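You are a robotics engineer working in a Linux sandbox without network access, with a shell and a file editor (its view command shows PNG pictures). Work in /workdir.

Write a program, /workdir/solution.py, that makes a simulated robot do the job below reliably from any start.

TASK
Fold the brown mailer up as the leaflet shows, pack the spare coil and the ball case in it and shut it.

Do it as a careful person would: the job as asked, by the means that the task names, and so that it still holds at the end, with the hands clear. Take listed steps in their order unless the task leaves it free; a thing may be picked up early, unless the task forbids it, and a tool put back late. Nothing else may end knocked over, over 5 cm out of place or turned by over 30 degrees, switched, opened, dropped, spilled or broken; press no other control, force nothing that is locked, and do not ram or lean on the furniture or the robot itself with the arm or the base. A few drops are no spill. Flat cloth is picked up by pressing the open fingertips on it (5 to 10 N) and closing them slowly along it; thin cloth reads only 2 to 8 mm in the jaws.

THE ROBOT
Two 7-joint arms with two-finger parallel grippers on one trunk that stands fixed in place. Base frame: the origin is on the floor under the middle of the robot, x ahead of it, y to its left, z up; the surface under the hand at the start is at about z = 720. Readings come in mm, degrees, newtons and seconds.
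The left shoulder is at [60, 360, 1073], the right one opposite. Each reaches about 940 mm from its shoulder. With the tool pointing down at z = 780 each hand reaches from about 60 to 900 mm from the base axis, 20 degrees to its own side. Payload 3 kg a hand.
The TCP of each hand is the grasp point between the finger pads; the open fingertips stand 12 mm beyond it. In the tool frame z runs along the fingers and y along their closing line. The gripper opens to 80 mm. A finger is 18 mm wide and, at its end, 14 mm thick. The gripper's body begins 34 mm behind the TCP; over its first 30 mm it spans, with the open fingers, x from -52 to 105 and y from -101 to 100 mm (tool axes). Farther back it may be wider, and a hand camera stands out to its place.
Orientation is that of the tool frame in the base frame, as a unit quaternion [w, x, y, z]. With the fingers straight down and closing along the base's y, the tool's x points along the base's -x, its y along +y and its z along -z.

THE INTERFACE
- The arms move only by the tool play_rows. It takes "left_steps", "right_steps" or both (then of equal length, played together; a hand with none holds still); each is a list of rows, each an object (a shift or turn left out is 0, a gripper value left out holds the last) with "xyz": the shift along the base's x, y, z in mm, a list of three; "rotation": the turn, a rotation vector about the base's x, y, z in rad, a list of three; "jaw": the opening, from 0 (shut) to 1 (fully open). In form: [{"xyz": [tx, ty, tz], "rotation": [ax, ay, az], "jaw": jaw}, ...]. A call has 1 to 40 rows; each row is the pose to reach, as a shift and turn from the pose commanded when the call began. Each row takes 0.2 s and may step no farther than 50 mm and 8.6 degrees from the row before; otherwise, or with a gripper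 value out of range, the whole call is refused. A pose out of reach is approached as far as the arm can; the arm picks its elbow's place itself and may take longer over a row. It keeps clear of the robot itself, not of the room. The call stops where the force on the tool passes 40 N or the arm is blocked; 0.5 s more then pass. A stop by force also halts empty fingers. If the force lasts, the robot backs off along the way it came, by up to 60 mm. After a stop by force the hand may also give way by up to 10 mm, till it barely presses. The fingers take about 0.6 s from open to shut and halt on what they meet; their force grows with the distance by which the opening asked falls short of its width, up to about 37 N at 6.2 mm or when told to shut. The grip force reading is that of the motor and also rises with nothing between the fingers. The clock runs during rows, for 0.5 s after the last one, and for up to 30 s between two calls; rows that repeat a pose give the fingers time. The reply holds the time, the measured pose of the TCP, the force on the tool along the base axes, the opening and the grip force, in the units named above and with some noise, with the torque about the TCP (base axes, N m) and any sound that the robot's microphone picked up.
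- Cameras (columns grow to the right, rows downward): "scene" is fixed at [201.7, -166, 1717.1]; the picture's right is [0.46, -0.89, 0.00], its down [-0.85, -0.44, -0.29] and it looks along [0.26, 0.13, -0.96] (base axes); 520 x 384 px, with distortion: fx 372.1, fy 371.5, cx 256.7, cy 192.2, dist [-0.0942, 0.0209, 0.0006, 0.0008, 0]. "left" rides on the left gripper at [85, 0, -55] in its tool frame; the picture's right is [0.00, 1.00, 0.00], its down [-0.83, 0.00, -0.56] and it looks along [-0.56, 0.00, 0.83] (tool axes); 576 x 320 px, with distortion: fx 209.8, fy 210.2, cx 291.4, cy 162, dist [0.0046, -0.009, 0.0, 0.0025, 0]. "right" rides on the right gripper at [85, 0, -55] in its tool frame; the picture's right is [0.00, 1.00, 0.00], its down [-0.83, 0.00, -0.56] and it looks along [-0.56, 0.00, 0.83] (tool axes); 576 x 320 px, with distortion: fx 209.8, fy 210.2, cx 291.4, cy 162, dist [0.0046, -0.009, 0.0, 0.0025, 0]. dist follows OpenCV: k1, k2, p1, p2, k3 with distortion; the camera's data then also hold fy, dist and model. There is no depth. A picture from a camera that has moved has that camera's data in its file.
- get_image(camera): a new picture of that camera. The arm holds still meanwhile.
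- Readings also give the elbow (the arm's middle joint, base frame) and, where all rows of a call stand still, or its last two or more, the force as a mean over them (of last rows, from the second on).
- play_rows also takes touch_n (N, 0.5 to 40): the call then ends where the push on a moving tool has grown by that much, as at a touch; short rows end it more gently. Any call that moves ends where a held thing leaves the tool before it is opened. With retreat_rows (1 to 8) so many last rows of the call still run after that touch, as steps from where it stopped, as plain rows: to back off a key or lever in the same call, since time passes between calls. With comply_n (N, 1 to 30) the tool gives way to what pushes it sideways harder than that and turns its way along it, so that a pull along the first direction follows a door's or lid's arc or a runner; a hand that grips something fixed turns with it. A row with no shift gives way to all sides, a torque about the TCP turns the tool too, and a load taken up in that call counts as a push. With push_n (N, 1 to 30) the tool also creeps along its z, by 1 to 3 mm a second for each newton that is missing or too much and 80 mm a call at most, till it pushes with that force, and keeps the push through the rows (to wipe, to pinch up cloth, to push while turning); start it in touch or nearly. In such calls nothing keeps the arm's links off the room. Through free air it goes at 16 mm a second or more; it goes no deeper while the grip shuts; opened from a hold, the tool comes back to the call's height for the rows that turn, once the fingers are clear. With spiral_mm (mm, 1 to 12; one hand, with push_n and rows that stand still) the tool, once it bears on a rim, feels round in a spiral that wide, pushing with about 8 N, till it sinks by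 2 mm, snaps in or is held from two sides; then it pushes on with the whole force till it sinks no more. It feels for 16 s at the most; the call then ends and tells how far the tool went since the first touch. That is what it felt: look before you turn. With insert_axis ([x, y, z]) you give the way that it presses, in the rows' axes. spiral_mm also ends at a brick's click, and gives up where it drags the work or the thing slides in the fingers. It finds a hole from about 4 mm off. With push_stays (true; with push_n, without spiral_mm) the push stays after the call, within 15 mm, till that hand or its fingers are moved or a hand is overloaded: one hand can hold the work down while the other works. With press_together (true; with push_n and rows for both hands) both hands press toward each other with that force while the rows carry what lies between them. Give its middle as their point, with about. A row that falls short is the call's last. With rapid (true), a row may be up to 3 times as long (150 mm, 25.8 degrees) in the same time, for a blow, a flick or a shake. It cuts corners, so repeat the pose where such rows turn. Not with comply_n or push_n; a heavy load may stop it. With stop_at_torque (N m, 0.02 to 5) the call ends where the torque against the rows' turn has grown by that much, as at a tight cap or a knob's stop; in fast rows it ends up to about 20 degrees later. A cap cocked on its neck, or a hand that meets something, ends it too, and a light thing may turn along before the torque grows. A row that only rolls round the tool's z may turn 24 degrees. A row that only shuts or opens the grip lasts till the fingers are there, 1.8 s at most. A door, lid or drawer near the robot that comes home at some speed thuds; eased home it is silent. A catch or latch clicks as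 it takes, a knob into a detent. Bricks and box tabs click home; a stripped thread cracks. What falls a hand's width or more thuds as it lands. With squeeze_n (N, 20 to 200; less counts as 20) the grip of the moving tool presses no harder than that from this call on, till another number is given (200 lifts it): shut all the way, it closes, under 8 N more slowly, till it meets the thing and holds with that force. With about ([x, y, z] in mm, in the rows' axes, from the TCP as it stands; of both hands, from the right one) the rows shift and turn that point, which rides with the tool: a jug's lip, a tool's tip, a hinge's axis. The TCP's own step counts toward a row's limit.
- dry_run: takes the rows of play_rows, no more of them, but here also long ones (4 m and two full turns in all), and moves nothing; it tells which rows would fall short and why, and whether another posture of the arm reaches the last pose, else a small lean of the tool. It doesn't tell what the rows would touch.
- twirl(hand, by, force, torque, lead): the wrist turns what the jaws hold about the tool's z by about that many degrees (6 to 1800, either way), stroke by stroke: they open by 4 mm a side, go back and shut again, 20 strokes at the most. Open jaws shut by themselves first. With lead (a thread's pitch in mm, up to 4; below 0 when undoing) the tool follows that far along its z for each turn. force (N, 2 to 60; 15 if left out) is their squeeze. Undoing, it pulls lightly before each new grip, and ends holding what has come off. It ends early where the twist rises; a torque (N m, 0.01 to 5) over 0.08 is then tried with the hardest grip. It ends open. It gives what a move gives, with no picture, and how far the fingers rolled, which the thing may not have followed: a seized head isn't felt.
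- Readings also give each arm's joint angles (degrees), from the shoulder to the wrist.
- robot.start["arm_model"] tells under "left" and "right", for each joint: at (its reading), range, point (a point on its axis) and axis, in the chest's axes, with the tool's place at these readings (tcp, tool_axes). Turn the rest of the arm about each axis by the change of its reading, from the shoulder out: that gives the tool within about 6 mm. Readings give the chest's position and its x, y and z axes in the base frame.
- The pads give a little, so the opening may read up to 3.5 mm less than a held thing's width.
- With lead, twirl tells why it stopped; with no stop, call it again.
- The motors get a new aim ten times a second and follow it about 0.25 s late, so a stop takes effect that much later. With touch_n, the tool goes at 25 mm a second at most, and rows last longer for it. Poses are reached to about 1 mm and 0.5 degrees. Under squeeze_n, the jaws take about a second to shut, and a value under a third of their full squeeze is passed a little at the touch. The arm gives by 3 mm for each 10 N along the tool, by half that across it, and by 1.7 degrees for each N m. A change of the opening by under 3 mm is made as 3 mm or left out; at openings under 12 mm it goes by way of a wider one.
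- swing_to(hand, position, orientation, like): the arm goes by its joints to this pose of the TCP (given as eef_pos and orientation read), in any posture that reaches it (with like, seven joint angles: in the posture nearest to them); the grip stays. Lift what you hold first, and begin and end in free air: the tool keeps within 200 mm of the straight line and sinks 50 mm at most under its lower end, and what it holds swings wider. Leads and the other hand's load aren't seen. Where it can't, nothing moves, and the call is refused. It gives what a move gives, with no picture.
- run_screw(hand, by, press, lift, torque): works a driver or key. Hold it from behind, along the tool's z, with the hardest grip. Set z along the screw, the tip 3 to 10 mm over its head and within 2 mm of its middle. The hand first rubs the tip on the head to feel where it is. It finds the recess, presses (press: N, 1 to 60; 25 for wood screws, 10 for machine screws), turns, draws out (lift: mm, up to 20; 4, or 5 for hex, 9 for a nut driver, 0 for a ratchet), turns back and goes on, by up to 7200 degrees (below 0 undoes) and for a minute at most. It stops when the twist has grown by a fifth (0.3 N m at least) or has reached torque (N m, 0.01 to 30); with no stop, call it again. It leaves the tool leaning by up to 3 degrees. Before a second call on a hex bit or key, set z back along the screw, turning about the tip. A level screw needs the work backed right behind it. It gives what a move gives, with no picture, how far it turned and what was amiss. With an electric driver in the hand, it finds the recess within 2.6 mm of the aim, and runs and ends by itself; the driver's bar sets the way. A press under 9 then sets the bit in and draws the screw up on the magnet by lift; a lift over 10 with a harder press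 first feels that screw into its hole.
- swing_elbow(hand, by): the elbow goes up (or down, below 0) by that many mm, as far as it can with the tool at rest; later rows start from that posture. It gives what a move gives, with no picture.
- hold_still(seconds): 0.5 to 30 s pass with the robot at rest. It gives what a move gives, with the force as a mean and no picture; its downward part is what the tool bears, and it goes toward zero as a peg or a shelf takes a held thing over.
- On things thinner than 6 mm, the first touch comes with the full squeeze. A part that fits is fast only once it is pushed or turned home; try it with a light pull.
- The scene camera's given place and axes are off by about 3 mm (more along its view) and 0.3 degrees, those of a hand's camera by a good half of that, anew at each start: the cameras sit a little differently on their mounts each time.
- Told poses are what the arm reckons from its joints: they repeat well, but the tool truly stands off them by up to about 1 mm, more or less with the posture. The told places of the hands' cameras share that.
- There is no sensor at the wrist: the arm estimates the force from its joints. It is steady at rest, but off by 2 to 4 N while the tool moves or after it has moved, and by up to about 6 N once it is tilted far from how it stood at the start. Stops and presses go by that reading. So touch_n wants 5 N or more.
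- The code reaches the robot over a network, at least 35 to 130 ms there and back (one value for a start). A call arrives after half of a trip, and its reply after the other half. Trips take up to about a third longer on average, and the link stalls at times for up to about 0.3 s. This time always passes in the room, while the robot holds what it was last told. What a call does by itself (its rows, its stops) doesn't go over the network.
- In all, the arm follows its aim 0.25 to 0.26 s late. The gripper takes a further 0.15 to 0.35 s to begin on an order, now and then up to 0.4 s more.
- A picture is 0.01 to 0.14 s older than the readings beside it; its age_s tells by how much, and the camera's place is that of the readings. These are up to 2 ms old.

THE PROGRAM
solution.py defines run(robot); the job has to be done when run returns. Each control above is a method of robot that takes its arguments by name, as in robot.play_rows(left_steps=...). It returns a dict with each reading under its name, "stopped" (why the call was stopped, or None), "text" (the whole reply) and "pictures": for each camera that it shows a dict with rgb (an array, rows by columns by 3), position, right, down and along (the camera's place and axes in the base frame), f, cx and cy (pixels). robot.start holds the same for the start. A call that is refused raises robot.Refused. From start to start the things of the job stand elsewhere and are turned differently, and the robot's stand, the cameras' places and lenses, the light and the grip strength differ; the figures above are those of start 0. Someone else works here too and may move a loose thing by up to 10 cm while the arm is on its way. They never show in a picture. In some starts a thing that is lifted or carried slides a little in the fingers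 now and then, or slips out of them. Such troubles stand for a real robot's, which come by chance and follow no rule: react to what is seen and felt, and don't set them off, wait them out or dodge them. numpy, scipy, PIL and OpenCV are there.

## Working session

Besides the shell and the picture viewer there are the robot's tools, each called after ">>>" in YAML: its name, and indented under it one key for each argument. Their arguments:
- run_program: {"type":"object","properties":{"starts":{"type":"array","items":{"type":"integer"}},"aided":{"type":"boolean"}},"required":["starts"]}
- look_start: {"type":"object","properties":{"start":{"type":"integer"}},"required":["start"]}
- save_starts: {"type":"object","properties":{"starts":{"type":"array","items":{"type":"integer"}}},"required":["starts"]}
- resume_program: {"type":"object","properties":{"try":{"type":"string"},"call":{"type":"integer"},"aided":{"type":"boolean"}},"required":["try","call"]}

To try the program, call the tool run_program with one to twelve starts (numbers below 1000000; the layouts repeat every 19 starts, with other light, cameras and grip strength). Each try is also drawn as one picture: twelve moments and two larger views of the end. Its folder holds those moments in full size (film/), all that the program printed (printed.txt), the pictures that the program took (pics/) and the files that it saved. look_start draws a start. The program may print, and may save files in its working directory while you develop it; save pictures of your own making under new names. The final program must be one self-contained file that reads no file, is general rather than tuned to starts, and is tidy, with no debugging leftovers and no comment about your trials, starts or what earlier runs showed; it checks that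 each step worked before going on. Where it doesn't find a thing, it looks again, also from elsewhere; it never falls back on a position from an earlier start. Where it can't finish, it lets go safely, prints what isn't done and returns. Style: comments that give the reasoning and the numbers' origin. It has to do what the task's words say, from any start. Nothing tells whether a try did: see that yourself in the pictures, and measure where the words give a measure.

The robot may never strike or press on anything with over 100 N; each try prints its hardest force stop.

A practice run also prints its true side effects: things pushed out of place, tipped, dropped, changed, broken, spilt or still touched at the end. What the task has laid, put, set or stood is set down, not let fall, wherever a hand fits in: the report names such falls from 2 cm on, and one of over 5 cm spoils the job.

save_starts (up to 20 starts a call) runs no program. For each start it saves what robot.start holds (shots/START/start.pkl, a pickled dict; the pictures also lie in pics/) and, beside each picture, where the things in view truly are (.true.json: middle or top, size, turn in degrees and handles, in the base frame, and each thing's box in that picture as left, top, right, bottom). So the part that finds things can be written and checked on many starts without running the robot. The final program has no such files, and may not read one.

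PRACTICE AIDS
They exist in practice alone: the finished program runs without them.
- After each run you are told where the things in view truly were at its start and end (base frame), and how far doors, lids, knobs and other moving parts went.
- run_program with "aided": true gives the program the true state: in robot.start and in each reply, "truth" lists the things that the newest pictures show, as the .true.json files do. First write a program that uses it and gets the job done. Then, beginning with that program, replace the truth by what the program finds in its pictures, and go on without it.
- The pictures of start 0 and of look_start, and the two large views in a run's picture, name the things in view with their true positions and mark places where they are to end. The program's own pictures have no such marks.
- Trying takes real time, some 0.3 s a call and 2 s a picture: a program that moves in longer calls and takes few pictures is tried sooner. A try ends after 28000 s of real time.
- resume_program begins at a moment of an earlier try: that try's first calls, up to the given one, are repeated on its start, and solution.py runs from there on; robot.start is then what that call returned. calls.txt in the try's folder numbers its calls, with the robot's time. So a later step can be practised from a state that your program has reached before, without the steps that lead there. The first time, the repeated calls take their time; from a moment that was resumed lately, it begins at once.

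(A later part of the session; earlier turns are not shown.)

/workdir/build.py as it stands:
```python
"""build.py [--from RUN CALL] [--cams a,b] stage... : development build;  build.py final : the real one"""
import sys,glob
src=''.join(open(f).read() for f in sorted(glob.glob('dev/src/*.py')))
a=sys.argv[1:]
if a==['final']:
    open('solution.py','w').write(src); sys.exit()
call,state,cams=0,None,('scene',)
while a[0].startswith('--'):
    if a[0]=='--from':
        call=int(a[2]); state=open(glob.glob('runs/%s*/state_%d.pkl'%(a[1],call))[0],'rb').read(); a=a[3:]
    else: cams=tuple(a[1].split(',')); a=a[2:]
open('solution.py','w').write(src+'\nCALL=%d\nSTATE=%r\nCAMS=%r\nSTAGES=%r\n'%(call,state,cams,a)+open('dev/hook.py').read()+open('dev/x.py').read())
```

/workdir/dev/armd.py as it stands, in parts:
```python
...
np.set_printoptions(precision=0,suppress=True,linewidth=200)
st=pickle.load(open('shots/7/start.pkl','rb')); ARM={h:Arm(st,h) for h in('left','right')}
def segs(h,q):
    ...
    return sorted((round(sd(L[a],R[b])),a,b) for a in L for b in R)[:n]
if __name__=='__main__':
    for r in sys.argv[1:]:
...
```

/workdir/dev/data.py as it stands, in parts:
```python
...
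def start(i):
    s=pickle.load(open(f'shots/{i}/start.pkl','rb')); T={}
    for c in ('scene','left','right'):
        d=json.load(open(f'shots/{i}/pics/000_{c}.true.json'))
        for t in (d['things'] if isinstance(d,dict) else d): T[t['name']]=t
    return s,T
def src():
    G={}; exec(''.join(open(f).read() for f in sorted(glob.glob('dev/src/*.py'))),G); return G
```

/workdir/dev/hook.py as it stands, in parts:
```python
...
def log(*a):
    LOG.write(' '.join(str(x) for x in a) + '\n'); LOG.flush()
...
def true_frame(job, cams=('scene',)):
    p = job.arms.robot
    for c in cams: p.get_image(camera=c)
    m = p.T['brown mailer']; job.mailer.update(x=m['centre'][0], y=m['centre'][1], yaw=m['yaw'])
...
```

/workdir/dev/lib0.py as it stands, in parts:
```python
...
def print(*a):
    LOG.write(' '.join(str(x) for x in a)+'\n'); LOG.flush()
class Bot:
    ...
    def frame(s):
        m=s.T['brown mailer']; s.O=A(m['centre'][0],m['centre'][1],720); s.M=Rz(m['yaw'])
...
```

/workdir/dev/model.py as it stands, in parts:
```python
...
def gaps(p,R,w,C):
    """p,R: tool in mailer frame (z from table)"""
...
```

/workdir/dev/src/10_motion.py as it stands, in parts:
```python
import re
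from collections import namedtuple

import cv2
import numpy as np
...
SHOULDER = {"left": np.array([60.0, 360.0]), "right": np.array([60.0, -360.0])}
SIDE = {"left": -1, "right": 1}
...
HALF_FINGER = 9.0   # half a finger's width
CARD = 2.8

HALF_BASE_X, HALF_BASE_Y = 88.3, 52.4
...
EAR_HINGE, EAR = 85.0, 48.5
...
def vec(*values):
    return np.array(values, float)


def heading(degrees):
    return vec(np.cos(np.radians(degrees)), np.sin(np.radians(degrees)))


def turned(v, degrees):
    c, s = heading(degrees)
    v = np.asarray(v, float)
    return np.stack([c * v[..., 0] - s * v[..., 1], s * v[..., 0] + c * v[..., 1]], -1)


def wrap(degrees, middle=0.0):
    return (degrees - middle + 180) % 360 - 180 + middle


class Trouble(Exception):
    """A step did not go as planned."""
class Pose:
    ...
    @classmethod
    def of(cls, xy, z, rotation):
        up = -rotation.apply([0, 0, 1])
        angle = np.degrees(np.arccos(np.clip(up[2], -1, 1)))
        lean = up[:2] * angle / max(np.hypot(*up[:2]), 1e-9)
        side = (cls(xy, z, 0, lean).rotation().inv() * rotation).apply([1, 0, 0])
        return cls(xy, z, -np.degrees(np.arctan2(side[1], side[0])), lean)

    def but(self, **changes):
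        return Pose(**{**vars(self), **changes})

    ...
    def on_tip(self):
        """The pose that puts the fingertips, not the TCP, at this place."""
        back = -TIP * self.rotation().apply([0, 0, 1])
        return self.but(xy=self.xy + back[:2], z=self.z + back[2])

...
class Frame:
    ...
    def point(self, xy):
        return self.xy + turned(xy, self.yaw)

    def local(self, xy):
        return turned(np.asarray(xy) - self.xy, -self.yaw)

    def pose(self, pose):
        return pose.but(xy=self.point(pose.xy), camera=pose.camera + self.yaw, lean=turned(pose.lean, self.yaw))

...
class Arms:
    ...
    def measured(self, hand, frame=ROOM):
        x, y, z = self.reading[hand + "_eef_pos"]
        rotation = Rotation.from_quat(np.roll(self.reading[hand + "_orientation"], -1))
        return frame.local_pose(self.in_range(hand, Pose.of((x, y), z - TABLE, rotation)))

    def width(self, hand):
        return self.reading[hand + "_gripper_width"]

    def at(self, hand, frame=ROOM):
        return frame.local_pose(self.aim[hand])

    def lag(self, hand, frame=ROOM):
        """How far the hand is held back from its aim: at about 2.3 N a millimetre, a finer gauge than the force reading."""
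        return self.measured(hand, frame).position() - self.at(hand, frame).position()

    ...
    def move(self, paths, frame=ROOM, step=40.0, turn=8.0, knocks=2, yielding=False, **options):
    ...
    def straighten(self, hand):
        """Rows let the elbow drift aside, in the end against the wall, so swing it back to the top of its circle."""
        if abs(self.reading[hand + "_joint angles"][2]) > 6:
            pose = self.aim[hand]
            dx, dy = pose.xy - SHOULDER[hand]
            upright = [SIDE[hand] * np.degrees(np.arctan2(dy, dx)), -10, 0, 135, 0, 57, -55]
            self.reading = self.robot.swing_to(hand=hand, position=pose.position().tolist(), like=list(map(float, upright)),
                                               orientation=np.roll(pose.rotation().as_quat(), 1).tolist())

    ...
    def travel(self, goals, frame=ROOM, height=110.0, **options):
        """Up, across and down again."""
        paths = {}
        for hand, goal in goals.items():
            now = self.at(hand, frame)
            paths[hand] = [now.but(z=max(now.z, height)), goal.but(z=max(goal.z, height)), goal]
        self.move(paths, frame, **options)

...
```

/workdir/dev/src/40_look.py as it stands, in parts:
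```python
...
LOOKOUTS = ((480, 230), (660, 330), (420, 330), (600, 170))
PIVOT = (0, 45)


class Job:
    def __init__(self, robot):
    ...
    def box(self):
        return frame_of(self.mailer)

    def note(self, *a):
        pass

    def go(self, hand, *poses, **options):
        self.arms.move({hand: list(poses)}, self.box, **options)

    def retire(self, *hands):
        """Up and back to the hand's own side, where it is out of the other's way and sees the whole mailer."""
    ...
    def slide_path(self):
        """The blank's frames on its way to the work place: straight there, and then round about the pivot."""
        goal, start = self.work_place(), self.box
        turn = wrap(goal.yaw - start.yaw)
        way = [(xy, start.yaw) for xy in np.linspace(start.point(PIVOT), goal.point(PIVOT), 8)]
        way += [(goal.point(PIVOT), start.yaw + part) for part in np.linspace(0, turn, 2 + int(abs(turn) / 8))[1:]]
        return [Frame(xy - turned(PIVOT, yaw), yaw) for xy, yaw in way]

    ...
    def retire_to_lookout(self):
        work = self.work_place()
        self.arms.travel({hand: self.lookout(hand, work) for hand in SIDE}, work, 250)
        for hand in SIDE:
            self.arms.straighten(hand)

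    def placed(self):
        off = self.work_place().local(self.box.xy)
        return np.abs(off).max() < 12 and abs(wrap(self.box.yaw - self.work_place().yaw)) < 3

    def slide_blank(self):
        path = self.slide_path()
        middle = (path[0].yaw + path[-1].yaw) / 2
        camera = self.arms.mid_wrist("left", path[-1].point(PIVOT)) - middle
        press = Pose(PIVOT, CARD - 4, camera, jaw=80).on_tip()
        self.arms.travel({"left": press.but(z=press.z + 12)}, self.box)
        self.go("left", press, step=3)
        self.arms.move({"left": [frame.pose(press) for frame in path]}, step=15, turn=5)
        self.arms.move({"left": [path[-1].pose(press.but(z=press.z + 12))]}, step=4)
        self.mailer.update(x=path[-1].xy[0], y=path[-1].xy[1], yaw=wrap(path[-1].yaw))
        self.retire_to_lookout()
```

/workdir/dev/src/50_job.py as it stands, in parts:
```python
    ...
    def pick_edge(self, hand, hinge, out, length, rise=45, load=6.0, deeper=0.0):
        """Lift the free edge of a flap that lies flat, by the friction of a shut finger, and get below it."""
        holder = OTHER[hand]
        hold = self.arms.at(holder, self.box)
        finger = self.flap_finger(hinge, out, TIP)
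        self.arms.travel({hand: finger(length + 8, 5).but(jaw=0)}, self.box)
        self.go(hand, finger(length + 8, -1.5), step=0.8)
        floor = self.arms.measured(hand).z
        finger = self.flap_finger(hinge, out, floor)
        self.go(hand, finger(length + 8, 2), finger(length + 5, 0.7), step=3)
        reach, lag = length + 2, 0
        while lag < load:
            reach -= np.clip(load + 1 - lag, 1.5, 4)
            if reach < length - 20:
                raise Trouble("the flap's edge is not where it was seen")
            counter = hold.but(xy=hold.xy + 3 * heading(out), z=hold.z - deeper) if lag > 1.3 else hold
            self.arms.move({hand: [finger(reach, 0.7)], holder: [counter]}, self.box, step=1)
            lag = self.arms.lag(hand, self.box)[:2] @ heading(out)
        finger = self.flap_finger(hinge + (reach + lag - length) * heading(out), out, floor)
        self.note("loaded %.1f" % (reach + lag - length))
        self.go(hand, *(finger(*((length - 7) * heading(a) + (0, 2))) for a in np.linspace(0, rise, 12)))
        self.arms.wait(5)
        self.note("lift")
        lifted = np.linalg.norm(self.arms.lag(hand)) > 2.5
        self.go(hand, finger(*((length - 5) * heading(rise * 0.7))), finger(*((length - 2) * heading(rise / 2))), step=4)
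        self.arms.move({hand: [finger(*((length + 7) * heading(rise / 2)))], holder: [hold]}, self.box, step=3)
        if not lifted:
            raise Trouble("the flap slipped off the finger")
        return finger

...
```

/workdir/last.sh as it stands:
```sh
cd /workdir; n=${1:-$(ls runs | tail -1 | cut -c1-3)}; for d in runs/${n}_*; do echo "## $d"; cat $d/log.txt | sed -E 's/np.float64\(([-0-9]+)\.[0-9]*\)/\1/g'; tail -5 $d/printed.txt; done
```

```bash
cd /workdir && cat >> dev/x.py <<'E'
def drag(job, tag, camera, depth=2.5, step=5, lean=0, jaw=64, way=90, site=(0, 0), length=60, spin=0):
    A = job.arms; true_frame(job, ('left',)); b = job.box
    press = Pose(site, CARD - depth + 9 * np.sin(np.radians(abs(lean))), camera, lean * heading(way), jaw=jaw).on_tip()
    A.travel({'left': press.but(z=press.z + 10)}, b, height=25)
    job.go('left', press, step=3); F0 = A.reading['left_wrist_force'][2]
    end = press.but(xy=press.xy + length * heading(way), camera=camera + spin)
    job.go('left', end, step=step, turn=4); F = np.array(A.reading['left_wrist_force']); e = A.lag('left', b)
    job.go('left', end.but(z=end.z + 10), step=5); true_frame(job, ('left',))
    log(tag, 'moved', turned(b.local(job.box.xy), -way), '%.1f' % wrap(job.box.yaw - b.yaw), 'F0 %.0f' % F0, 'lag', e)
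def drags(job):
    job.arms.travel({'right': Pose((520, -330), 330, -110)})
    job.go('left', Pose((0, 0), 100, 0))
    drag(job, 'inline', 0); drag(job, 'inline back', 0, way=-90)
    drag(job, 'inline slow', 0, step=2); drag(job, 'inline light back', 0, way=-90, depth=1.2)
    drag(job, 'across', 90); drag(job, 'across back', 90, way=-90)
    drag(job, 'across trail', 90, lean=15); drag(job, 'across lead back', 90, way=-90, lean=-15)
    drag(job, 'across deep', 90, depth=5); drag(job, 'across shut back', 90, way=-90, jaw=0)
E
python3 build.py --from 063_start4 19 'drags(job)'
```

```text
(no output)
```

>>> resume_program:
  try: "063_start4"
  call: 19
  aided: true

```text
start 4: the program ran to its end; ended at 51 s after 19 calls; force stops 3, the hardest at 40 N; side effects: spares is still touched; picture: runs/065_start4/film.png
truly, at the start (base frame, mm): brown mailer middle [593.0, 95.0, 721.0], turned 88.0 degrees; spare coil middle [722.0, 269.0, 729.0], turned 142.0 degrees; brown mailer inside top [589.0, 96.0, 723.0], turned 88.0 degrees; ball case middle [458.0, -235.0, 729.0], turned -19.0 degrees; brown mailer right wall top middle [599.0, 248.0, 721.0], turned to 0.0 degrees (shut 90.0, open 0.0); brown mailer right inner wall middle [601.0, 281.0, 721.0], turned to 0.0 degrees (shut 90.0, open 0.0); brown mailer right outer wall middle [598.0, 214.0, 721.0], turned to -0.0 degrees (shut 90.0, open 0.0); brown mailer left inner wall middle [586.0, -91.0, 721.0], turned to 0.0 degrees (shut 90.0, open 0.0); brown mailer left wall top middle [587.0, -57.0, 721.0], turned to 0.0 degrees (shut 90.0, open 0.0); brown mailer right back ear middle [516.0, 206.0, 721.0], turned to 0.0 degrees (shut 90.0, open 0.0); brown mailer right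 front ear middle [679.0, 200.0, 721.0], turned to -0.0 degrees (shut 90.0, open 0.0); brown mailer left outer wall middle [589.0, -24.0, 721.0], turned to -0.0 degrees (shut 90.0, open 0.0); brown mailer left back ear middle [507.0, -9.0, 721.0], turned to 0.0 degrees (shut 90.0, open 0.0); brown mailer left front ear middle [671.0, -16.0, 721.0], turned to -0.0 degrees (shut 90.0, open 0.0); brown mailer right lid wing middle [433.0, 201.0, 721.0], turned to 0.0 degrees (shut 90.0, open 0.0); brown mailer back wall middle [510.0, 99.0, 721.0], turned to -0.0 degrees (shut 90.0, open 0.0)
truly, at the end (base frame, mm): brown mailer middle [588.0, 93.0, 721.0], turned 87.0 degrees; spare coil middle [722.0, 269.0, 729.0], turned 142.0 degrees; brown mailer inside top [584.0, 93.0, 723.0], turned 87.0 degrees; ball case middle [438.0, -319.0, 729.0], turned -19.0 degrees; brown mailer front wall middle [670.0, 89.0, 722.0], turned to 0.0 degrees (shut 90.0, open 0.0); brown mailer back wall middle [505.0, 97.0, 721.0], turned to -0.0 degrees (shut 90.0, open 0.0); brown mailer right front ear middle [675.0, 197.0, 722.0], turned to 0.0 degrees (shut 90.0, open 0.0); brown mailer left front ear middle [664.0, -19.0, 722.0], turned to 0.0 degrees (shut 90.0, open 0.0); brown mailer right outer wall middle [594.0, 212.0, 722.0], turned to 0.0 degrees (shut 90.0, open 0.0); brown mailer left outer wall middle [582.0, -26.0, 722.0], turned to 0.0 degrees (shut 90.0, open 0.0); brown mailer right back ear middle [512.0, 205.0, 722.0], turned to 0.1 degrees (shut 90.0, open 0.0); brown mailer left back ear middle [501.0, -11.0, 722.0], turned to 0.1 degrees (shut 90.0, open 0.0); brown mailer left wall top middle [580.0, -60.0, 722.0], turned to -0.0 degrees (shut 90.0, open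 0.0); brown mailer left inner wall middle [579.0, -93.0, 722.0], turned to -0.0 degrees (shut 90.0, open 0.0); brown mailer lid middle [424.0, 101.0, 722.0], turned to 0.0 degrees (shut 90.0, open 0.0); brown mailer right lid wing middle [428.0, 200.0, 722.0], turned to 0.1 degrees (shut 90.0, open 0.0)
truly, parts that move: brown mailer right wall top turns from 90 (shut) to 0 (open) degrees: 0 at the start, 0 to 0 on the way, -0 at the end; brown mailer right inner wall turns from 90 (shut) to 0 (open) degrees: 0 at the start, 0 to 0 on the way, -0 at the end; brown mailer right outer wall turns from 90 (shut) to 0 (open) degrees: -0 at the start, -0 to -0 on the way, 0 at the end; brown mailer left inner wall turns from 90 (shut) to 0 (open) degrees: 0 at the start, 0 to 0 on the way, -0 at the end; brown mailer left wall top turns from 90 (shut) to 0 (open) degrees: 0 at the start, 0 to 0 on the way, -0 at the end; brown mailer right back ear turns from 90 (shut) to 0 (open) degrees: 0 at the start, 0 to 0.1 on the way, 0.1 at the end; brown mailer right front ear turns from 90 (shut) to 0 (open) degrees: -0 at the start, -0 to -0 on the way, 0 at the end; brown mailer left outer wall turns from 90 (shut) to 0 (open) degrees: -0 at the start, -0 to -0 on the way, 0 at the end
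```

```bash
cd /workdir && ./last.sh
```

```text
## runs/065_start4
inline moved [20.   0.7] -1.0 F0 8 lag [-0.3 -1.1  3.1]
   ! 31 ['stopped in row 4 (left hand): the force on the tool passed its limit at 40 N']
   ! 33 ['stopped in row 7 (left hand): the force on the tool passed its limit at 40 N']
   ! 35 ['stopped in row 6 (left hand): the force on the tool passed its limit at 40 N']
TROUBLE stopped in row 6 (left hand): the force on the tool passed its limit at 40 N (the readings are from after the stop); the commanded pose is now the measured one
38 t=50 trouble: box(-1 -15 0)  || l(-1 -46 15) e(0 0 0) F(-1 2 2) w64 | r(-427 31 330) e(0 0 0) F(1 1 0) w80 | 
```

```bash
cd /workdir && python3 - <<'E'
p='dev/x.py'; s=open(p).read()
s=s.replace('''    job.go('left', end, step=step, turn=4); F =''','''    try: job.go('left', end, step=step, turn=4, knocks=0, **options)
    except Trouble: end = A.at('left', b); tag += ' STOP at %.0f' % np.linalg.norm(end.xy - press.xy)
    F =''').replace("length=60, spin=0):","length=60, spin=0, **options):")
s=s[:s.index("    drag(job, 'inline', 0)")]+'''    drag(job, 'across', 90); drag(job, 'across back', 90, way=-90)
    drag(job, 'across trail', 90, lean=15); drag(job, 'across trail back', 90, way=-90, lean=15)
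    drag(job, 'across lead', 90, lean=-15); drag(job, 'across lead back', 90, way=-90, lean=-15)
    drag(job, 'across shut', 90, jaw=0); drag(job, 'across shut back', 90, way=-90, jaw=0)
    drag(job, 'across light', 90, depth=1.0); drag(job, 'across deep back', 90, way=-90, depth=5)
    drag(job, 'across slow', 90, step=2, length=30); drag(job, 'across fast back', 90, way=-90, step=15)
    drag(job, 'inline slow', 0, step=2, length=30); drag(job, 'inline light back', 0, way=-90, depth=1.0)
    drag(job, 'inline push', 0, depth=1, push_n=7); drag(job, 'across push back', 90, way=-90, depth=1, push_n=7)
'''
open(p,'w').write(s)
E
python3 build.py --from 063_start4 19 'drags(job)'
```

```text
(no output)
```

>>> resume_program:
  try: "063_start4"
  call: 19
  aided: true

```text
start 4: the program ran to its end; ended at 143 s after 98 calls; force stops 5, the hardest at 40 N; side effects: none; picture: runs/066_start4/film.png
truly, at the start (base frame, mm): brown mailer middle [593.0, 95.0, 721.0], turned 88.0 degrees; spare coil middle [722.0, 269.0, 729.0], turned 142.0 degrees; brown mailer inside top [589.0, 96.0, 723.0], turned 88.0 degrees; ball case middle [458.0, -235.0, 729.0], turned -19.0 degrees; brown mailer right wall top middle [599.0, 248.0, 721.0], turned to 0.0 degrees (shut 90.0, open 0.0); brown mailer right inner wall middle [601.0, 281.0, 721.0], turned to 0.0 degrees (shut 90.0, open 0.0); brown mailer right outer wall middle [598.0, 214.0, 721.0], turned to -0.0 degrees (shut 90.0, open 0.0); brown mailer left inner wall middle [586.0, -91.0, 721.0], turned to 0.0 degrees (shut 90.0, open 0.0); brown mailer left wall top middle [587.0, -57.0, 721.0], turned to 0.0 degrees (shut 90.0, open 0.0); brown mailer right back ear middle [516.0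, 206.0, 721.0], turned to 0.0 degrees (shut 90.0, open 0.0); brown mailer right front ear middle [679.0, 200.0, 721.0], turned to -0.0 degrees (shut 90.0, open 0.0); brown mailer left outer wall middle [589.0, -24.0, 721.0], turned to -0.0 degrees (shut 90.0, open 0.0); brown mailer left back ear middle [507.0, -9.0, 721.0], turned to 0.0 degrees (shut 90.0, open 0.0); brown mailer left front ear middle [671.0, -16.0, 721.0], turned to -0.0 degrees (shut 90.0, open 0.0); brown mailer right lid wing middle [433.0, 201.0, 721.0], turned to 0.0 degrees (shut 90.0, open 0.0); brown mailer back wall middle [510.0, 99.0, 721.0], turned to -0.0 degrees (shut 90.0, open 0.0)
truly, at the end (base frame, mm): brown mailer middle [526.0, 87.0, 722.0], turned 88.0 degrees; spare coil middle [722.0, 269.0, 729.0], turned 142.0 degrees; brown mailer inside top [522.0, 88.0, 723.0], turned 88.0 degrees; ball case middle [438.0, -319.0, 729.0], turned -19.0 degrees; brown mailer front wall middle [609.0, 84.0, 722.0], turned to 0.3 degrees (shut 90.0, open 0.0); brown mailer right front ear middle [612.0, 192.0, 722.0], turned to 0.0 degrees (shut 90.0, open 0.0); brown mailer back wall middle [443.0, 91.0, 722.0], turned to 0.0 degrees (shut 90.0, open 0.0); brown mailer left front ear middle [603.0, -24.0, 722.0], turned to 0.0 degrees (shut 90.0, open 0.0); brown mailer right outer wall middle [531.0, 206.0, 722.0], turned to 0.0 degrees (shut 90.0, open 0.0); brown mailer left outer wall middle [521.0, -32.0, 722.0], turned to 0.0 degrees (shut 90.0, open 0.0); brown mailer right wall top middle [532.0, 240.0, 722.0], turned to 0.0 degrees (shut 90.0, open 0.0); brown mailer right back ear middle [449.0, 198.0, 722.0], turned to 0.2 degrees (shut 90.0, open 0.0); brown mailer left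 wall top middle [520.0, -65.0, 722.0], turned to 0.0 degrees (shut 90.0, open 0.0); brown mailer left back ear middle [440.0, -17.0, 722.0], turned to 0.3 degrees (shut 90.0, open 0.0); brown mailer right inner wall middle [533.0, 273.0, 722.0], turned to 0.0 degrees (shut 90.0, open 0.0); brown mailer left inner wall middle [519.0, -99.0, 722.0], turned to 0.0 degrees (shut 90.0, open 0.0)
truly, parts that move: brown mailer right wall top turns from 90 (shut) to 0 (open) degrees: 0 at the start, 0 to 0 on the way, 0 at the end; brown mailer right inner wall turns from 90 (shut) to 0 (open) degrees: 0 at the start, 0 to 0 on the way, 0 at the end; brown mailer right outer wall turns from 90 (shut) to 0 (open) degrees: -0 at the start, -0 to 0.1 on the way, 0 at the end; brown mailer left inner wall turns from 90 (shut) to 0 (open) degrees: 0 at the start, 0 to 0 on the way, 0 at the end; brown mailer left wall top turns from 90 (shut) to 0 (open) degrees: 0 at the start, 0 to 0 on the way, 0 at the end; brown mailer right back ear turns from 90 (shut) to 0 (open) degrees: 0 at the start, 0 to 0.2 on the way, 0.2 at the end; brown mailer right front ear turns from 90 (shut) to 0 (open) degrees: -0 at the start, -0 to -0 on the way, 0 at the end; brown mailer left outer wall turns from 90 (shut) to 0 (open) degrees: -0 at the start, -0 to 0.7 on the way, 0 at the end
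```

```bash
cd /workdir && ./last.sh
```

```text
## runs/066_start4
across moved [23.   0.8] 0.0 F0 9 lag [ 0.2 -1.8  3.2]
   ! 31 ['stopped in row 4 (left hand): the force on the tool passed its limit at 40 N']
across back STOP at 8 moved [4.  0.1] 0.0 F0 8 lag [0. 0. 0.]
across trail moved [34.9  2.2] 0.0 F0 7 lag [-1.  -1.6  3.3]
across trail back moved [43.   0.5] 0.0 F0 9 lag [-1.2 -0.3  3.1]
across lead moved [36.   1.3] 0.0 F0 9 lag [-0.6 -1.7  3.1]
across lead back moved [46.  -0.4] -1.0 F0 8 lag [-0.5  0.4  3.2]
across shut moved [33.   1.7] 0.0 F0 8 lag [-1.3 -1.7  3.1]
   ! 67 ['stopped in row 4 (left hand): the force on the tool passed its limit at 40 N']
across shut back STOP at 10 moved [ 5.  -0.7] 0.0 F0 9 lag [0. 0. 0.]
across light moved [21.   0.1] 0.0 F0 6 lag [ 0.2 -0.6  1.7]
   ! 79 ['stopped in row 3 (left hand): the force on the tool passed its limit at 40 N']
across deep back STOP at 3 moved [ 2.  -0.9] 0.0 F0 17 lag [0. 0. 0.]
across slow moved [16.   0.8] 0.0 F0 9 lag [-0.5 -1.5  3. ]
   ! 91 ['stopped in row 2 (left hand): the force on the tool passed its limit at 40 N']
across fast back STOP at 14 moved [3.  0.2] 0.0 F0 11 lag [0. 0. 0.]
inline slow moved [13.   0.7] 0.0 F0 12 lag [-1.5  2.6  3.1]
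   ! 103 ['stopped in row 5 (left hand): the force on the tool passed its limit at 40 N']
inline light back STOP at 11 moved [3.  0.2] 0.0 F0 7 lag [0. 0. 0.]
inline push moved [22.   1.2] 1.0 F0 6 lag [-0.3 -0.8  1.5]
across push back moved [26.1 -2.1] 0.0 F0 9 lag [ 0.3 -0.1  1.6]
== call 117 after drags(job)
```

```bash
cd /workdir && python3 - <<'E'
p='dev/src/40_look.py'; s=open(p).read()
s=s[:s.index("    def slide_blank(self):")]+'''    def slide_blank(self):
        """One stroke toward the work place.

        A fingertip pressed on the card skids as readily as the card does on the table, so the blank is moved by its
        edges: the shut hands stand in two opposite nooks of its outline, just clear of the table.
        """
        def pegs(nooks, frame, gap=1.5, z=1.6):
            half = np.abs(turned(np.diag((HALF_FINGER, FINGER)), -frame.yaw)).sum(0)
            return {hand: Pose(frame.point(nook + np.sign(nook) * (half + gap)), z, 180, jaw=0).on_tip()
                    for hand, nook in zip(SIDE, nooks)}

        def stroke(nooks):
            """The path, for as long as the hands are within reach and do not cross."""
            def possible(frame):
                left, right = (pose.xy for pose in pegs(nooks, frame).values())
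                reach = [np.linalg.norm(xy - SHOULDER[hand]) for hand, xy in zip(SIDE, (left, right))]
                return (left - right)[1] > 140 and 300 < min(reach) and max(reach) < 760
            return list(takewhile(possible, self.slide_path()))

        nooks = max((pair[::order] for pair in NOOKS for order in (1, -1)), key=lambda nooks: len(stroke(nooks)))
        path = stroke(nooks)
        if not path:
            raise Trouble("the blank lies out of reach")

        def follow(*stands, **options):
            self.arms.move({hand: [stand[hand] for stand in stands] for hand in SIDE}, **options)

        self.arms.travel(pegs(nooks, path[0], 12, 12), height=150)
        follow(pegs(nooks, path[0], 12), step=4)
        if max(self.arms.lag(hand)[2] for hand in SIDE) > 1:
            raise Trouble("a hand came down on something")
        follow(*(pegs(nooks, frame) for frame in path), step=12)
        self.mailer.update(x=path[-1].xy[0], y=path[-1].xy[1], yaw=wrap(path[-1].yaw))
        self.note("slid")
        follow(pegs(nooks, path[-1], 8), pegs(nooks, path[-1], 8, 12), step=5)
        self.retire_to_lookout()
'''
s=s.replace("PIVOT = (0, 45)\n","""PIVOT = (0, 45)
NOOKS = [vec((side * x, y), (-side * (EAR_HINGE + EAR), -HALF_BASE_Y))
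         for x, y in ((EAR_HINGE + EAR, HALF_BASE_Y), (73, 210)) for side in (-1, 1)]
""")
open(p,'w').write(s)
p='dev/src/10_motion.py'; s=open(p).read()
s=s.replace("from collections import namedtuple\n","from collections import namedtuple\nfrom itertools import takewhile\n").replace("CARD = 2.8\n","FINGER = 14.0       # a finger's thickness\nCARD = 2.8\n",1)
open(p,'w').write(s)
E
cat > dev/fake.py <<'E'
"""offline stand-in: kinematics only. usage: python3 dev/fake.py X,X Y YAW stage..."""
import pickle,sys,glob,numpy as np
sys.path.insert(0,'dev'); from kin import Arm; import model
from scipy.spatial.transform import Rotation as Rot
st=pickle.load(open('shots/7/start.pkl','rb')); ARM={h:Arm(st,h) for h in('left','right')}
RAD={'fore':51,'hub':51,'plate':48,'l6':51,'l7':51,'palm':36,'cam':30,'fing':14}
def segs(h,q):
    t,R,P,A=ARM[h].fk(q); z=R[:,2]
    M=np.array([A[4],-A[5]]).T; s=np.linalg.lstsq(M,P[5]-P[4],rcond=None)[0]; W=P[4]+A[4]*s[0]
    top=t+z*((W-t)@z); f=A[4]*np.sign(A[4]@(W-P[3])); a=A[5]*(1 if h=='right' else -1)
    return {'fore':(W-384*f,W-200*f),'hub':(W,W+85*a),'plate':(W+75*a,W-200*f+20*a),'l6':(W,top),'l7':(top-z*30,t-z*125),'palm':(t-z*65-R[:,1]*70,t-z*65+R[:,1]*70),'cam':(t-z*65-R[:,0]*25,t-z*65+R[:,0]*82),'fing':(t,t-z*40)},P[3]
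U=np.linspace(0,1,14)[:,None]
def cloud(h,q):
    S,E=segs(h,q); return np.vstack([a+(b-a)*U for a,b in S.values()]),np.repeat([RAD[k] for k in S],14),[k for k in S for _ in range(14)],E
class Fake:
    C=None; foot=1000
    class Refused(Exception): pass
    def __init__(s):
        s.q={h:np.array(st[h+'_joint angles']) for h in ARM}; s.cmd={h:ARM[h].fk(s.q[h])[:2] for h in ARM}; s.n=0; s.t=0; s.w={h:80 for h in ARM}; s.start=s.reply(); s.reset()
    def reset(s): s.worst=(999,); s.lim=(999,); s.elb=(0,); s.far=(999,); s.err=0; s.low={}; s.q3=0; s.wall=0
    def reply(s):
        r={'stopped':None,'text':'','clock':s.t}
        for h in ARM:
            p,R=s.cmd[h]; r[h+'_eef_pos']=[p[0],p[1],max(p[2],732.3)]; r[h+'_orientation']=np.roll(Rot.from_matrix(R).as_quat(),1); r[h+'_gripper_width']=max(s.w[h],2.8); r[h+'_wrist_force']=[0,0,15]; r[h+'_joint angles']=s.q[h]
        return r
    def hold_still(s,seconds): s.t+=seconds; return s.reply()
    def swing_to(s,hand,position,orientation,like):
        s.q[hand]=ARM[hand].follow(like,*s.cmd[hand],n=12); s.t+=2; return s.reply()
    def play_rows(s,**k):
        s.n+=1; base=dict(s.cmd); hs=[h for h in ARM if h+'_steps' in k]; N=len(k[hs[0]+'_steps']); s.t+=N*.2+.6
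        for i in range(N):
            for h in hs:
                r=k[h+'_steps'][i]; p=base[h][0]+r['xyz']; R=Rot.from_rotvec(r['rotation']).as_matrix()@base[h][1]
                s.cmd[h]=(p,R); s.q[h]=ARM[h].follow(s.q[h],p,R); s.w[h]=r.get('jaw',s.w[h]/80)*80
                s.err=max(s.err,np.linalg.norm(ARM[h].fk(s.q[h])[0]-p)); s.q3=max(s.q3,abs(s.q[h][2]))
                m=np.minimum(s.q[h]-ARM[h].lim[:,0],ARM[h].lim[:,1]-s.q[h]); s.lim=min(s.lim,(round(m.min()),h[0]+'q%d'%(m.argmin()+1),s.n))
                if s.C:
                    Y=Rot.from_euler('z',-s.job.box.yaw,degrees=True).as_matrix()
                    for k_,v in model.gaps(Y@(p-[*s.job.box.xy,720]),Y@R,s.w[h],s.C).items():
                        k_=h[0]+':'+k_[0]+'/'+k_[1]; s.low[k_]=min(s.low.get(k_,(999,)),(round(v),s.n,i+1))
            (a,ra,na,_),(b,rb,nb,E)=cloud('left',s.q['left']),cloud('right',s.q['right'])
            D=np.linalg.norm(a[:,None]-b[None],axis=2)-ra[:,None]-rb[None]; u,v=np.unravel_index(D.argmin(),D.shape)
            s.worst=min(s.worst,(round(D.min()),na[u]+'/'+nb[v],s.n)); s.elb=min(s.elb,(round(E[1]),s.n)); s.wall=min(s.wall,round((b[:,1]-rb).min()))
            for c,r_,n_ in((a,ra,na),(b,rb,nb)):
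                d=(s.foot+.72*(np.minimum(c[:,2],990)-720)-c[:,0])*.81-r_+np.maximum(c[:,2]-990,0)*.8; s.far=min(s.far,(round(d.min()),n_[d.argmin()],s.n))
        return s.reply()
    def line(s): return ('gap%s lim%s elb%s wall%d leaf%s q3 %.0f%s'%(s.worst,s.lim,s.elb,s.wall,s.far,s.q3,' ERR%.0f'%s.err*int(s.err>1))).replace("'",'').replace(', ',',')
def load():
    G={}; exec(''.join(open(f).read() for f in sorted(glob.glob('dev/src/*.py'))).replace('while lag < load:','while reach > length - 6:').replace('if not lifted:','if False:')+open('dev/x.py').read()+'\nlog=brief=true_frame=lambda *a:0',G); return G
def fresh(G,x,y,yaw,foot=1000):
    f=Fake(); f.foot=foot; job=G['Job'](f); f.job=job; job.mailer=dict(x=x,y=y,yaw=yaw); job.look=lambda *a,**k:None; return f,job
def check(x,y,yaw,stages,G=None):
    G=G or load(); f,job=fresh(G,x,y,yaw,x+295); job.retire(); out=[]
    for s in stages:
        if s[0]=='@':
            a={k:float(v) for k,v in (x.split('=') for x in s[1:].split() if '=' in x)}; skip=[x[1:] for x in s[1:].split() if x[0]=='-']
            f.C={n:P for n,P in model.cloud(a).items() if P[:,2].max()>4 and n not in skip}; continue
        f.reset(); t=f.t; exec(s,G,{'job':job}); out.append('%-22s %s t%.0f'%(s.replace('job.','')[:22],f.line(),f.t-t)+''.join('\n     %s %s'%(k,v) for k,v in sorted(f.low.items(),key=lambda t:t[1])[:7] if v[0]<5))
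    return out
if __name__=='__main__':
    G=load()
    for x in sys.argv[1].split(','):
        print('base x',x); print('\n'.join(check(float(x),float(sys.argv[2]),float(sys.argv[3]),sys.argv[4:],G)))
E
cat > dev/t3.py <<'E'
import sys; sys.path.insert(0,'dev'); from fake import *; from data import start
G=load()
EDGE=[250,300,350,250,300,255,450,350,350,250,350,350,250,450,350,350,450,250,350]; FOOT=[700,760,830,710,785,725,930,840,835,725,820,815,730,935,815,795,885,680,805]
for i in range(19):
    s,T=start(i); m=T['brown mailer']; f,job=fresh(G,*m['centre'][:2],m['yaw'],FOOT[i]); foot=FOOT[i]
    W=G['Frame']((min(max(min(foot-335,540),EDGE[i]+150),foot-295),20),-95); job.work_place=lambda:W
    job.retire_to_lookout(); f.reset(); t=f.t; o=[round(m['yaw'])]
    try:
        for k in range(6):
            if job.placed(): break
            job.slide_blank(); o.append(round(job.box.yaw))
    except G['Trouble'] as e: o.append(str(e))
    print(i,W.xy[0],o,f.line(),'t%.0f'%(f.t-t))
E
python3 dev/t3.py
```

```text
0 400.0 [-98, -95] gap(124,palm/palm,4) lim(7,lq4,6) elb(-369,6) wall-408 leaf(191,fing,5) q3 61 t18
1 450.0 [-103, -95] gap(129,hub/l6,4) lim(15,rq4,6) elb(-361,2) wall-399 leaf(159,fing,3) q3 39 t16
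2 500.0 [11, -95] gap(159,hub/l6,5) lim(21,lq4,2) elb(-393,7) wall-437 leaf(70,fing,3) q3 26 t26
3 400.0 [53, -25, -95] gap(119,palm/palm,9) lim(5,lq4,2) elb(-433,6) wall-476 leaf(74,fing,5) q3 42 t45
4 450.0 [88, -157, -95] gap(119,hub/l6,10) lim(14,lq4,7) elb(-361,2) wall-399 leaf(85,fing,3) q3 57 t49
5 405.0 [-8, -95] gap(102,l6/hub,4) lim(8,rq4,7) elb(-427,7) wall-466 leaf(103,fing,3) q3 45 t24
6 600.0 [104, -164, -95] gap(104,hub/l6,10) lim(32,rq2,6) elb(-342,2) wall-381 leaf(110,fing,6) q3 24 t48
7 505.0 [-95, -95] gap(137,hub/palm,4) lim(23,rq4,6) elb(-360,2) wall-398 leaf(181,fing,3) q3 15 t13
8 500.0 [-168, -95] gap(104,hub/l6,4) lim(22,lq4,6) elb(-360,2) wall-397 leaf(132,fing,4) q3 23 t21
9 400.0 [-169, -95] gap(101,hub/l6,4) lim(6,lq4,6) elb(-362,2) wall-400 leaf(60,fing,3) q3 35 t21
10 500.0 [170, -95] gap(162,hub/l6,4) lim(14,rq4,2) elb(-360,2) wall-397 leaf(76,fing,6) q3 20 t25
11 500.0 [26, -95] gap(158,l6/hub,4) lim(7,lq4,2) elb(-387,7) wall-429 leaf(58,fing,6) q3 48 t27
12 400.0 [-78, -95] gap(121,palm/palm,4) lim(8,rq4,6) elb(-362,2) wall-400 leaf(193,fing,5) q3 30 t14
13 600.0 [-132, -95] gap(119,palm/palm,4) lim(39,lq4,6) elb(-342,2) wall-381 leaf(216,fing,4) q3 8 t17
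14 500.0 [-142, -95] gap(119,palm/palm,4) lim(22,lq4,6) elb(-360,2) wall-397 leaf(127,fing,3) q3 17 t18
15 500.0 [-125, -95] gap(110,hub/l6,4) lim(22,rq4,6) elb(-360,2) wall-397 leaf(110,fing,4) q3 34 t17
16 590.0 [71, -24, -95] gap(116,l6/hub,10) lim(26,lq4,2) elb(-353,7) wall-394 leaf(64,fing,6) q3 23 t47
17 385.0 [-85, -95] gap(126,palm/palm,4) lim(7,rq4,6) elb(-362,2) wall-401 leaf(165,fing,5) q3 51 t19
18 500.0 [116, -158, -95] gap(114,hub/l6,10) lim(12,rq4,2) elb(-360,2) wall-397 leaf(76,fing,6) q3 37 t47
```

```bash
cd /workdir && sed -i 's/for hand in SIDE}, work, 250)/for hand in SIDE}, work, 60)/; s/12, 12), height=150)/12, 12), height=60)/' dev/src/40_look.py && python3 dev/t3.py | awk '{print}' | cut -c1-130
```

```text
0 400.0 [-98, -95] gap(124,palm/palm,4) lim(10,lq4,6) elb(-362,2) wall-401 leaf(191,fing,5) q3 41 t15
1 450.0 [-103, -95] gap(124,hub/l6,4) lim(17,rq4,6) elb(-361,2) wall-399 leaf(159,fing,3) q3 28 t14
2 500.0 [11, -95] gap(156,hub/l6,5) lim(23,lq4,2) elb(-377,7) wall-418 leaf(70,fing,3) q3 22 t24
3 400.0 [53, -25, -95] gap(119,palm/palm,9) lim(8,lq4,2) elb(-405,6) wall-451 leaf(74,fing,5) q3 36 t42
4 450.0 [88, -157, -95] gap(116,hub/l6,10) lim(16,lq4,7) elb(-361,2) wall-399 leaf(85,fing,3) q3 35 t46
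5 405.0 [-8, -95] gap(101,l6/hub,4) lim(11,rq4,7) elb(-394,7) wall-438 leaf(103,fing,3) q3 40 t23
6 600.0 [104, -164, -95] gap(104,hub/l6,10) lim(32,rq2,6) elb(-342,2) wall-381 leaf(110,fing,6) q3 15 t45
7 505.0 [-95, -95] gap(133,hub/palm,4) lim(24,rq4,6) elb(-360,2) wall-397 leaf(181,fing,3) q3 10 t11
8 500.0 [-168, -95] gap(103,hub/l6,4) lim(22,rq4,2) elb(-360,2) wall-397 leaf(132,fing,4) q3 22 t17
9 400.0 [-169, -95] gap(101,hub/l6,4) lim(9,lq4,6) elb(-362,2) wall-400 leaf(60,fing,3) q3 26 t19
10 500.0 [170, -95] gap(160,hub/l6,4) lim(16,rq4,2) elb(-360,2) wall-397 leaf(76,fing,6) q3 18 t23
11 500.0 [26, -95] gap(158,l6/hub,4) lim(10,lq4,2) elb(-373,7) wall-412 leaf(58,fing,6) q3 45 t25
12 400.0 [-78, -95] gap(121,palm/palm,4) lim(10,rq4,6) elb(-362,2) wall-400 leaf(193,fing,5) q3 15 t14
13 600.0 [-132, -95] gap(117,hub/hub,4) lim(41,lq4,6) elb(-342,2) wall-381 leaf(216,fing,4) q3 8 t15
14 500.0 [-142, -95] gap(119,palm/palm,4) lim(24,lq4,6) elb(-360,2) wall-397 leaf(127,fing,3) q3 7 t17
15 500.0 [-125, -95] gap(109,hub/l6,4) lim(23,rq4,6) elb(-360,2) wall-397 leaf(110,fing,4) q3 28 t16
16 590.0 [71, -24, -95] gap(115,l6/hub,10) lim(28,lq4,2) elb(-349,7) wall-388 leaf(64,fing,6) q3 20 t44
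17 385.0 [-85, -95] gap(126,palm/palm,4) lim(9,rq4,6) elb(-362,2) wall-401 leaf(165,fing,5) q3 34 t15
18 500.0 [116, -158, -95] gap(112,hub/l6,10) lim(14,rq4,2) elb(-360,2) wall-397 leaf(76,fing,6) q3 35 t44
```

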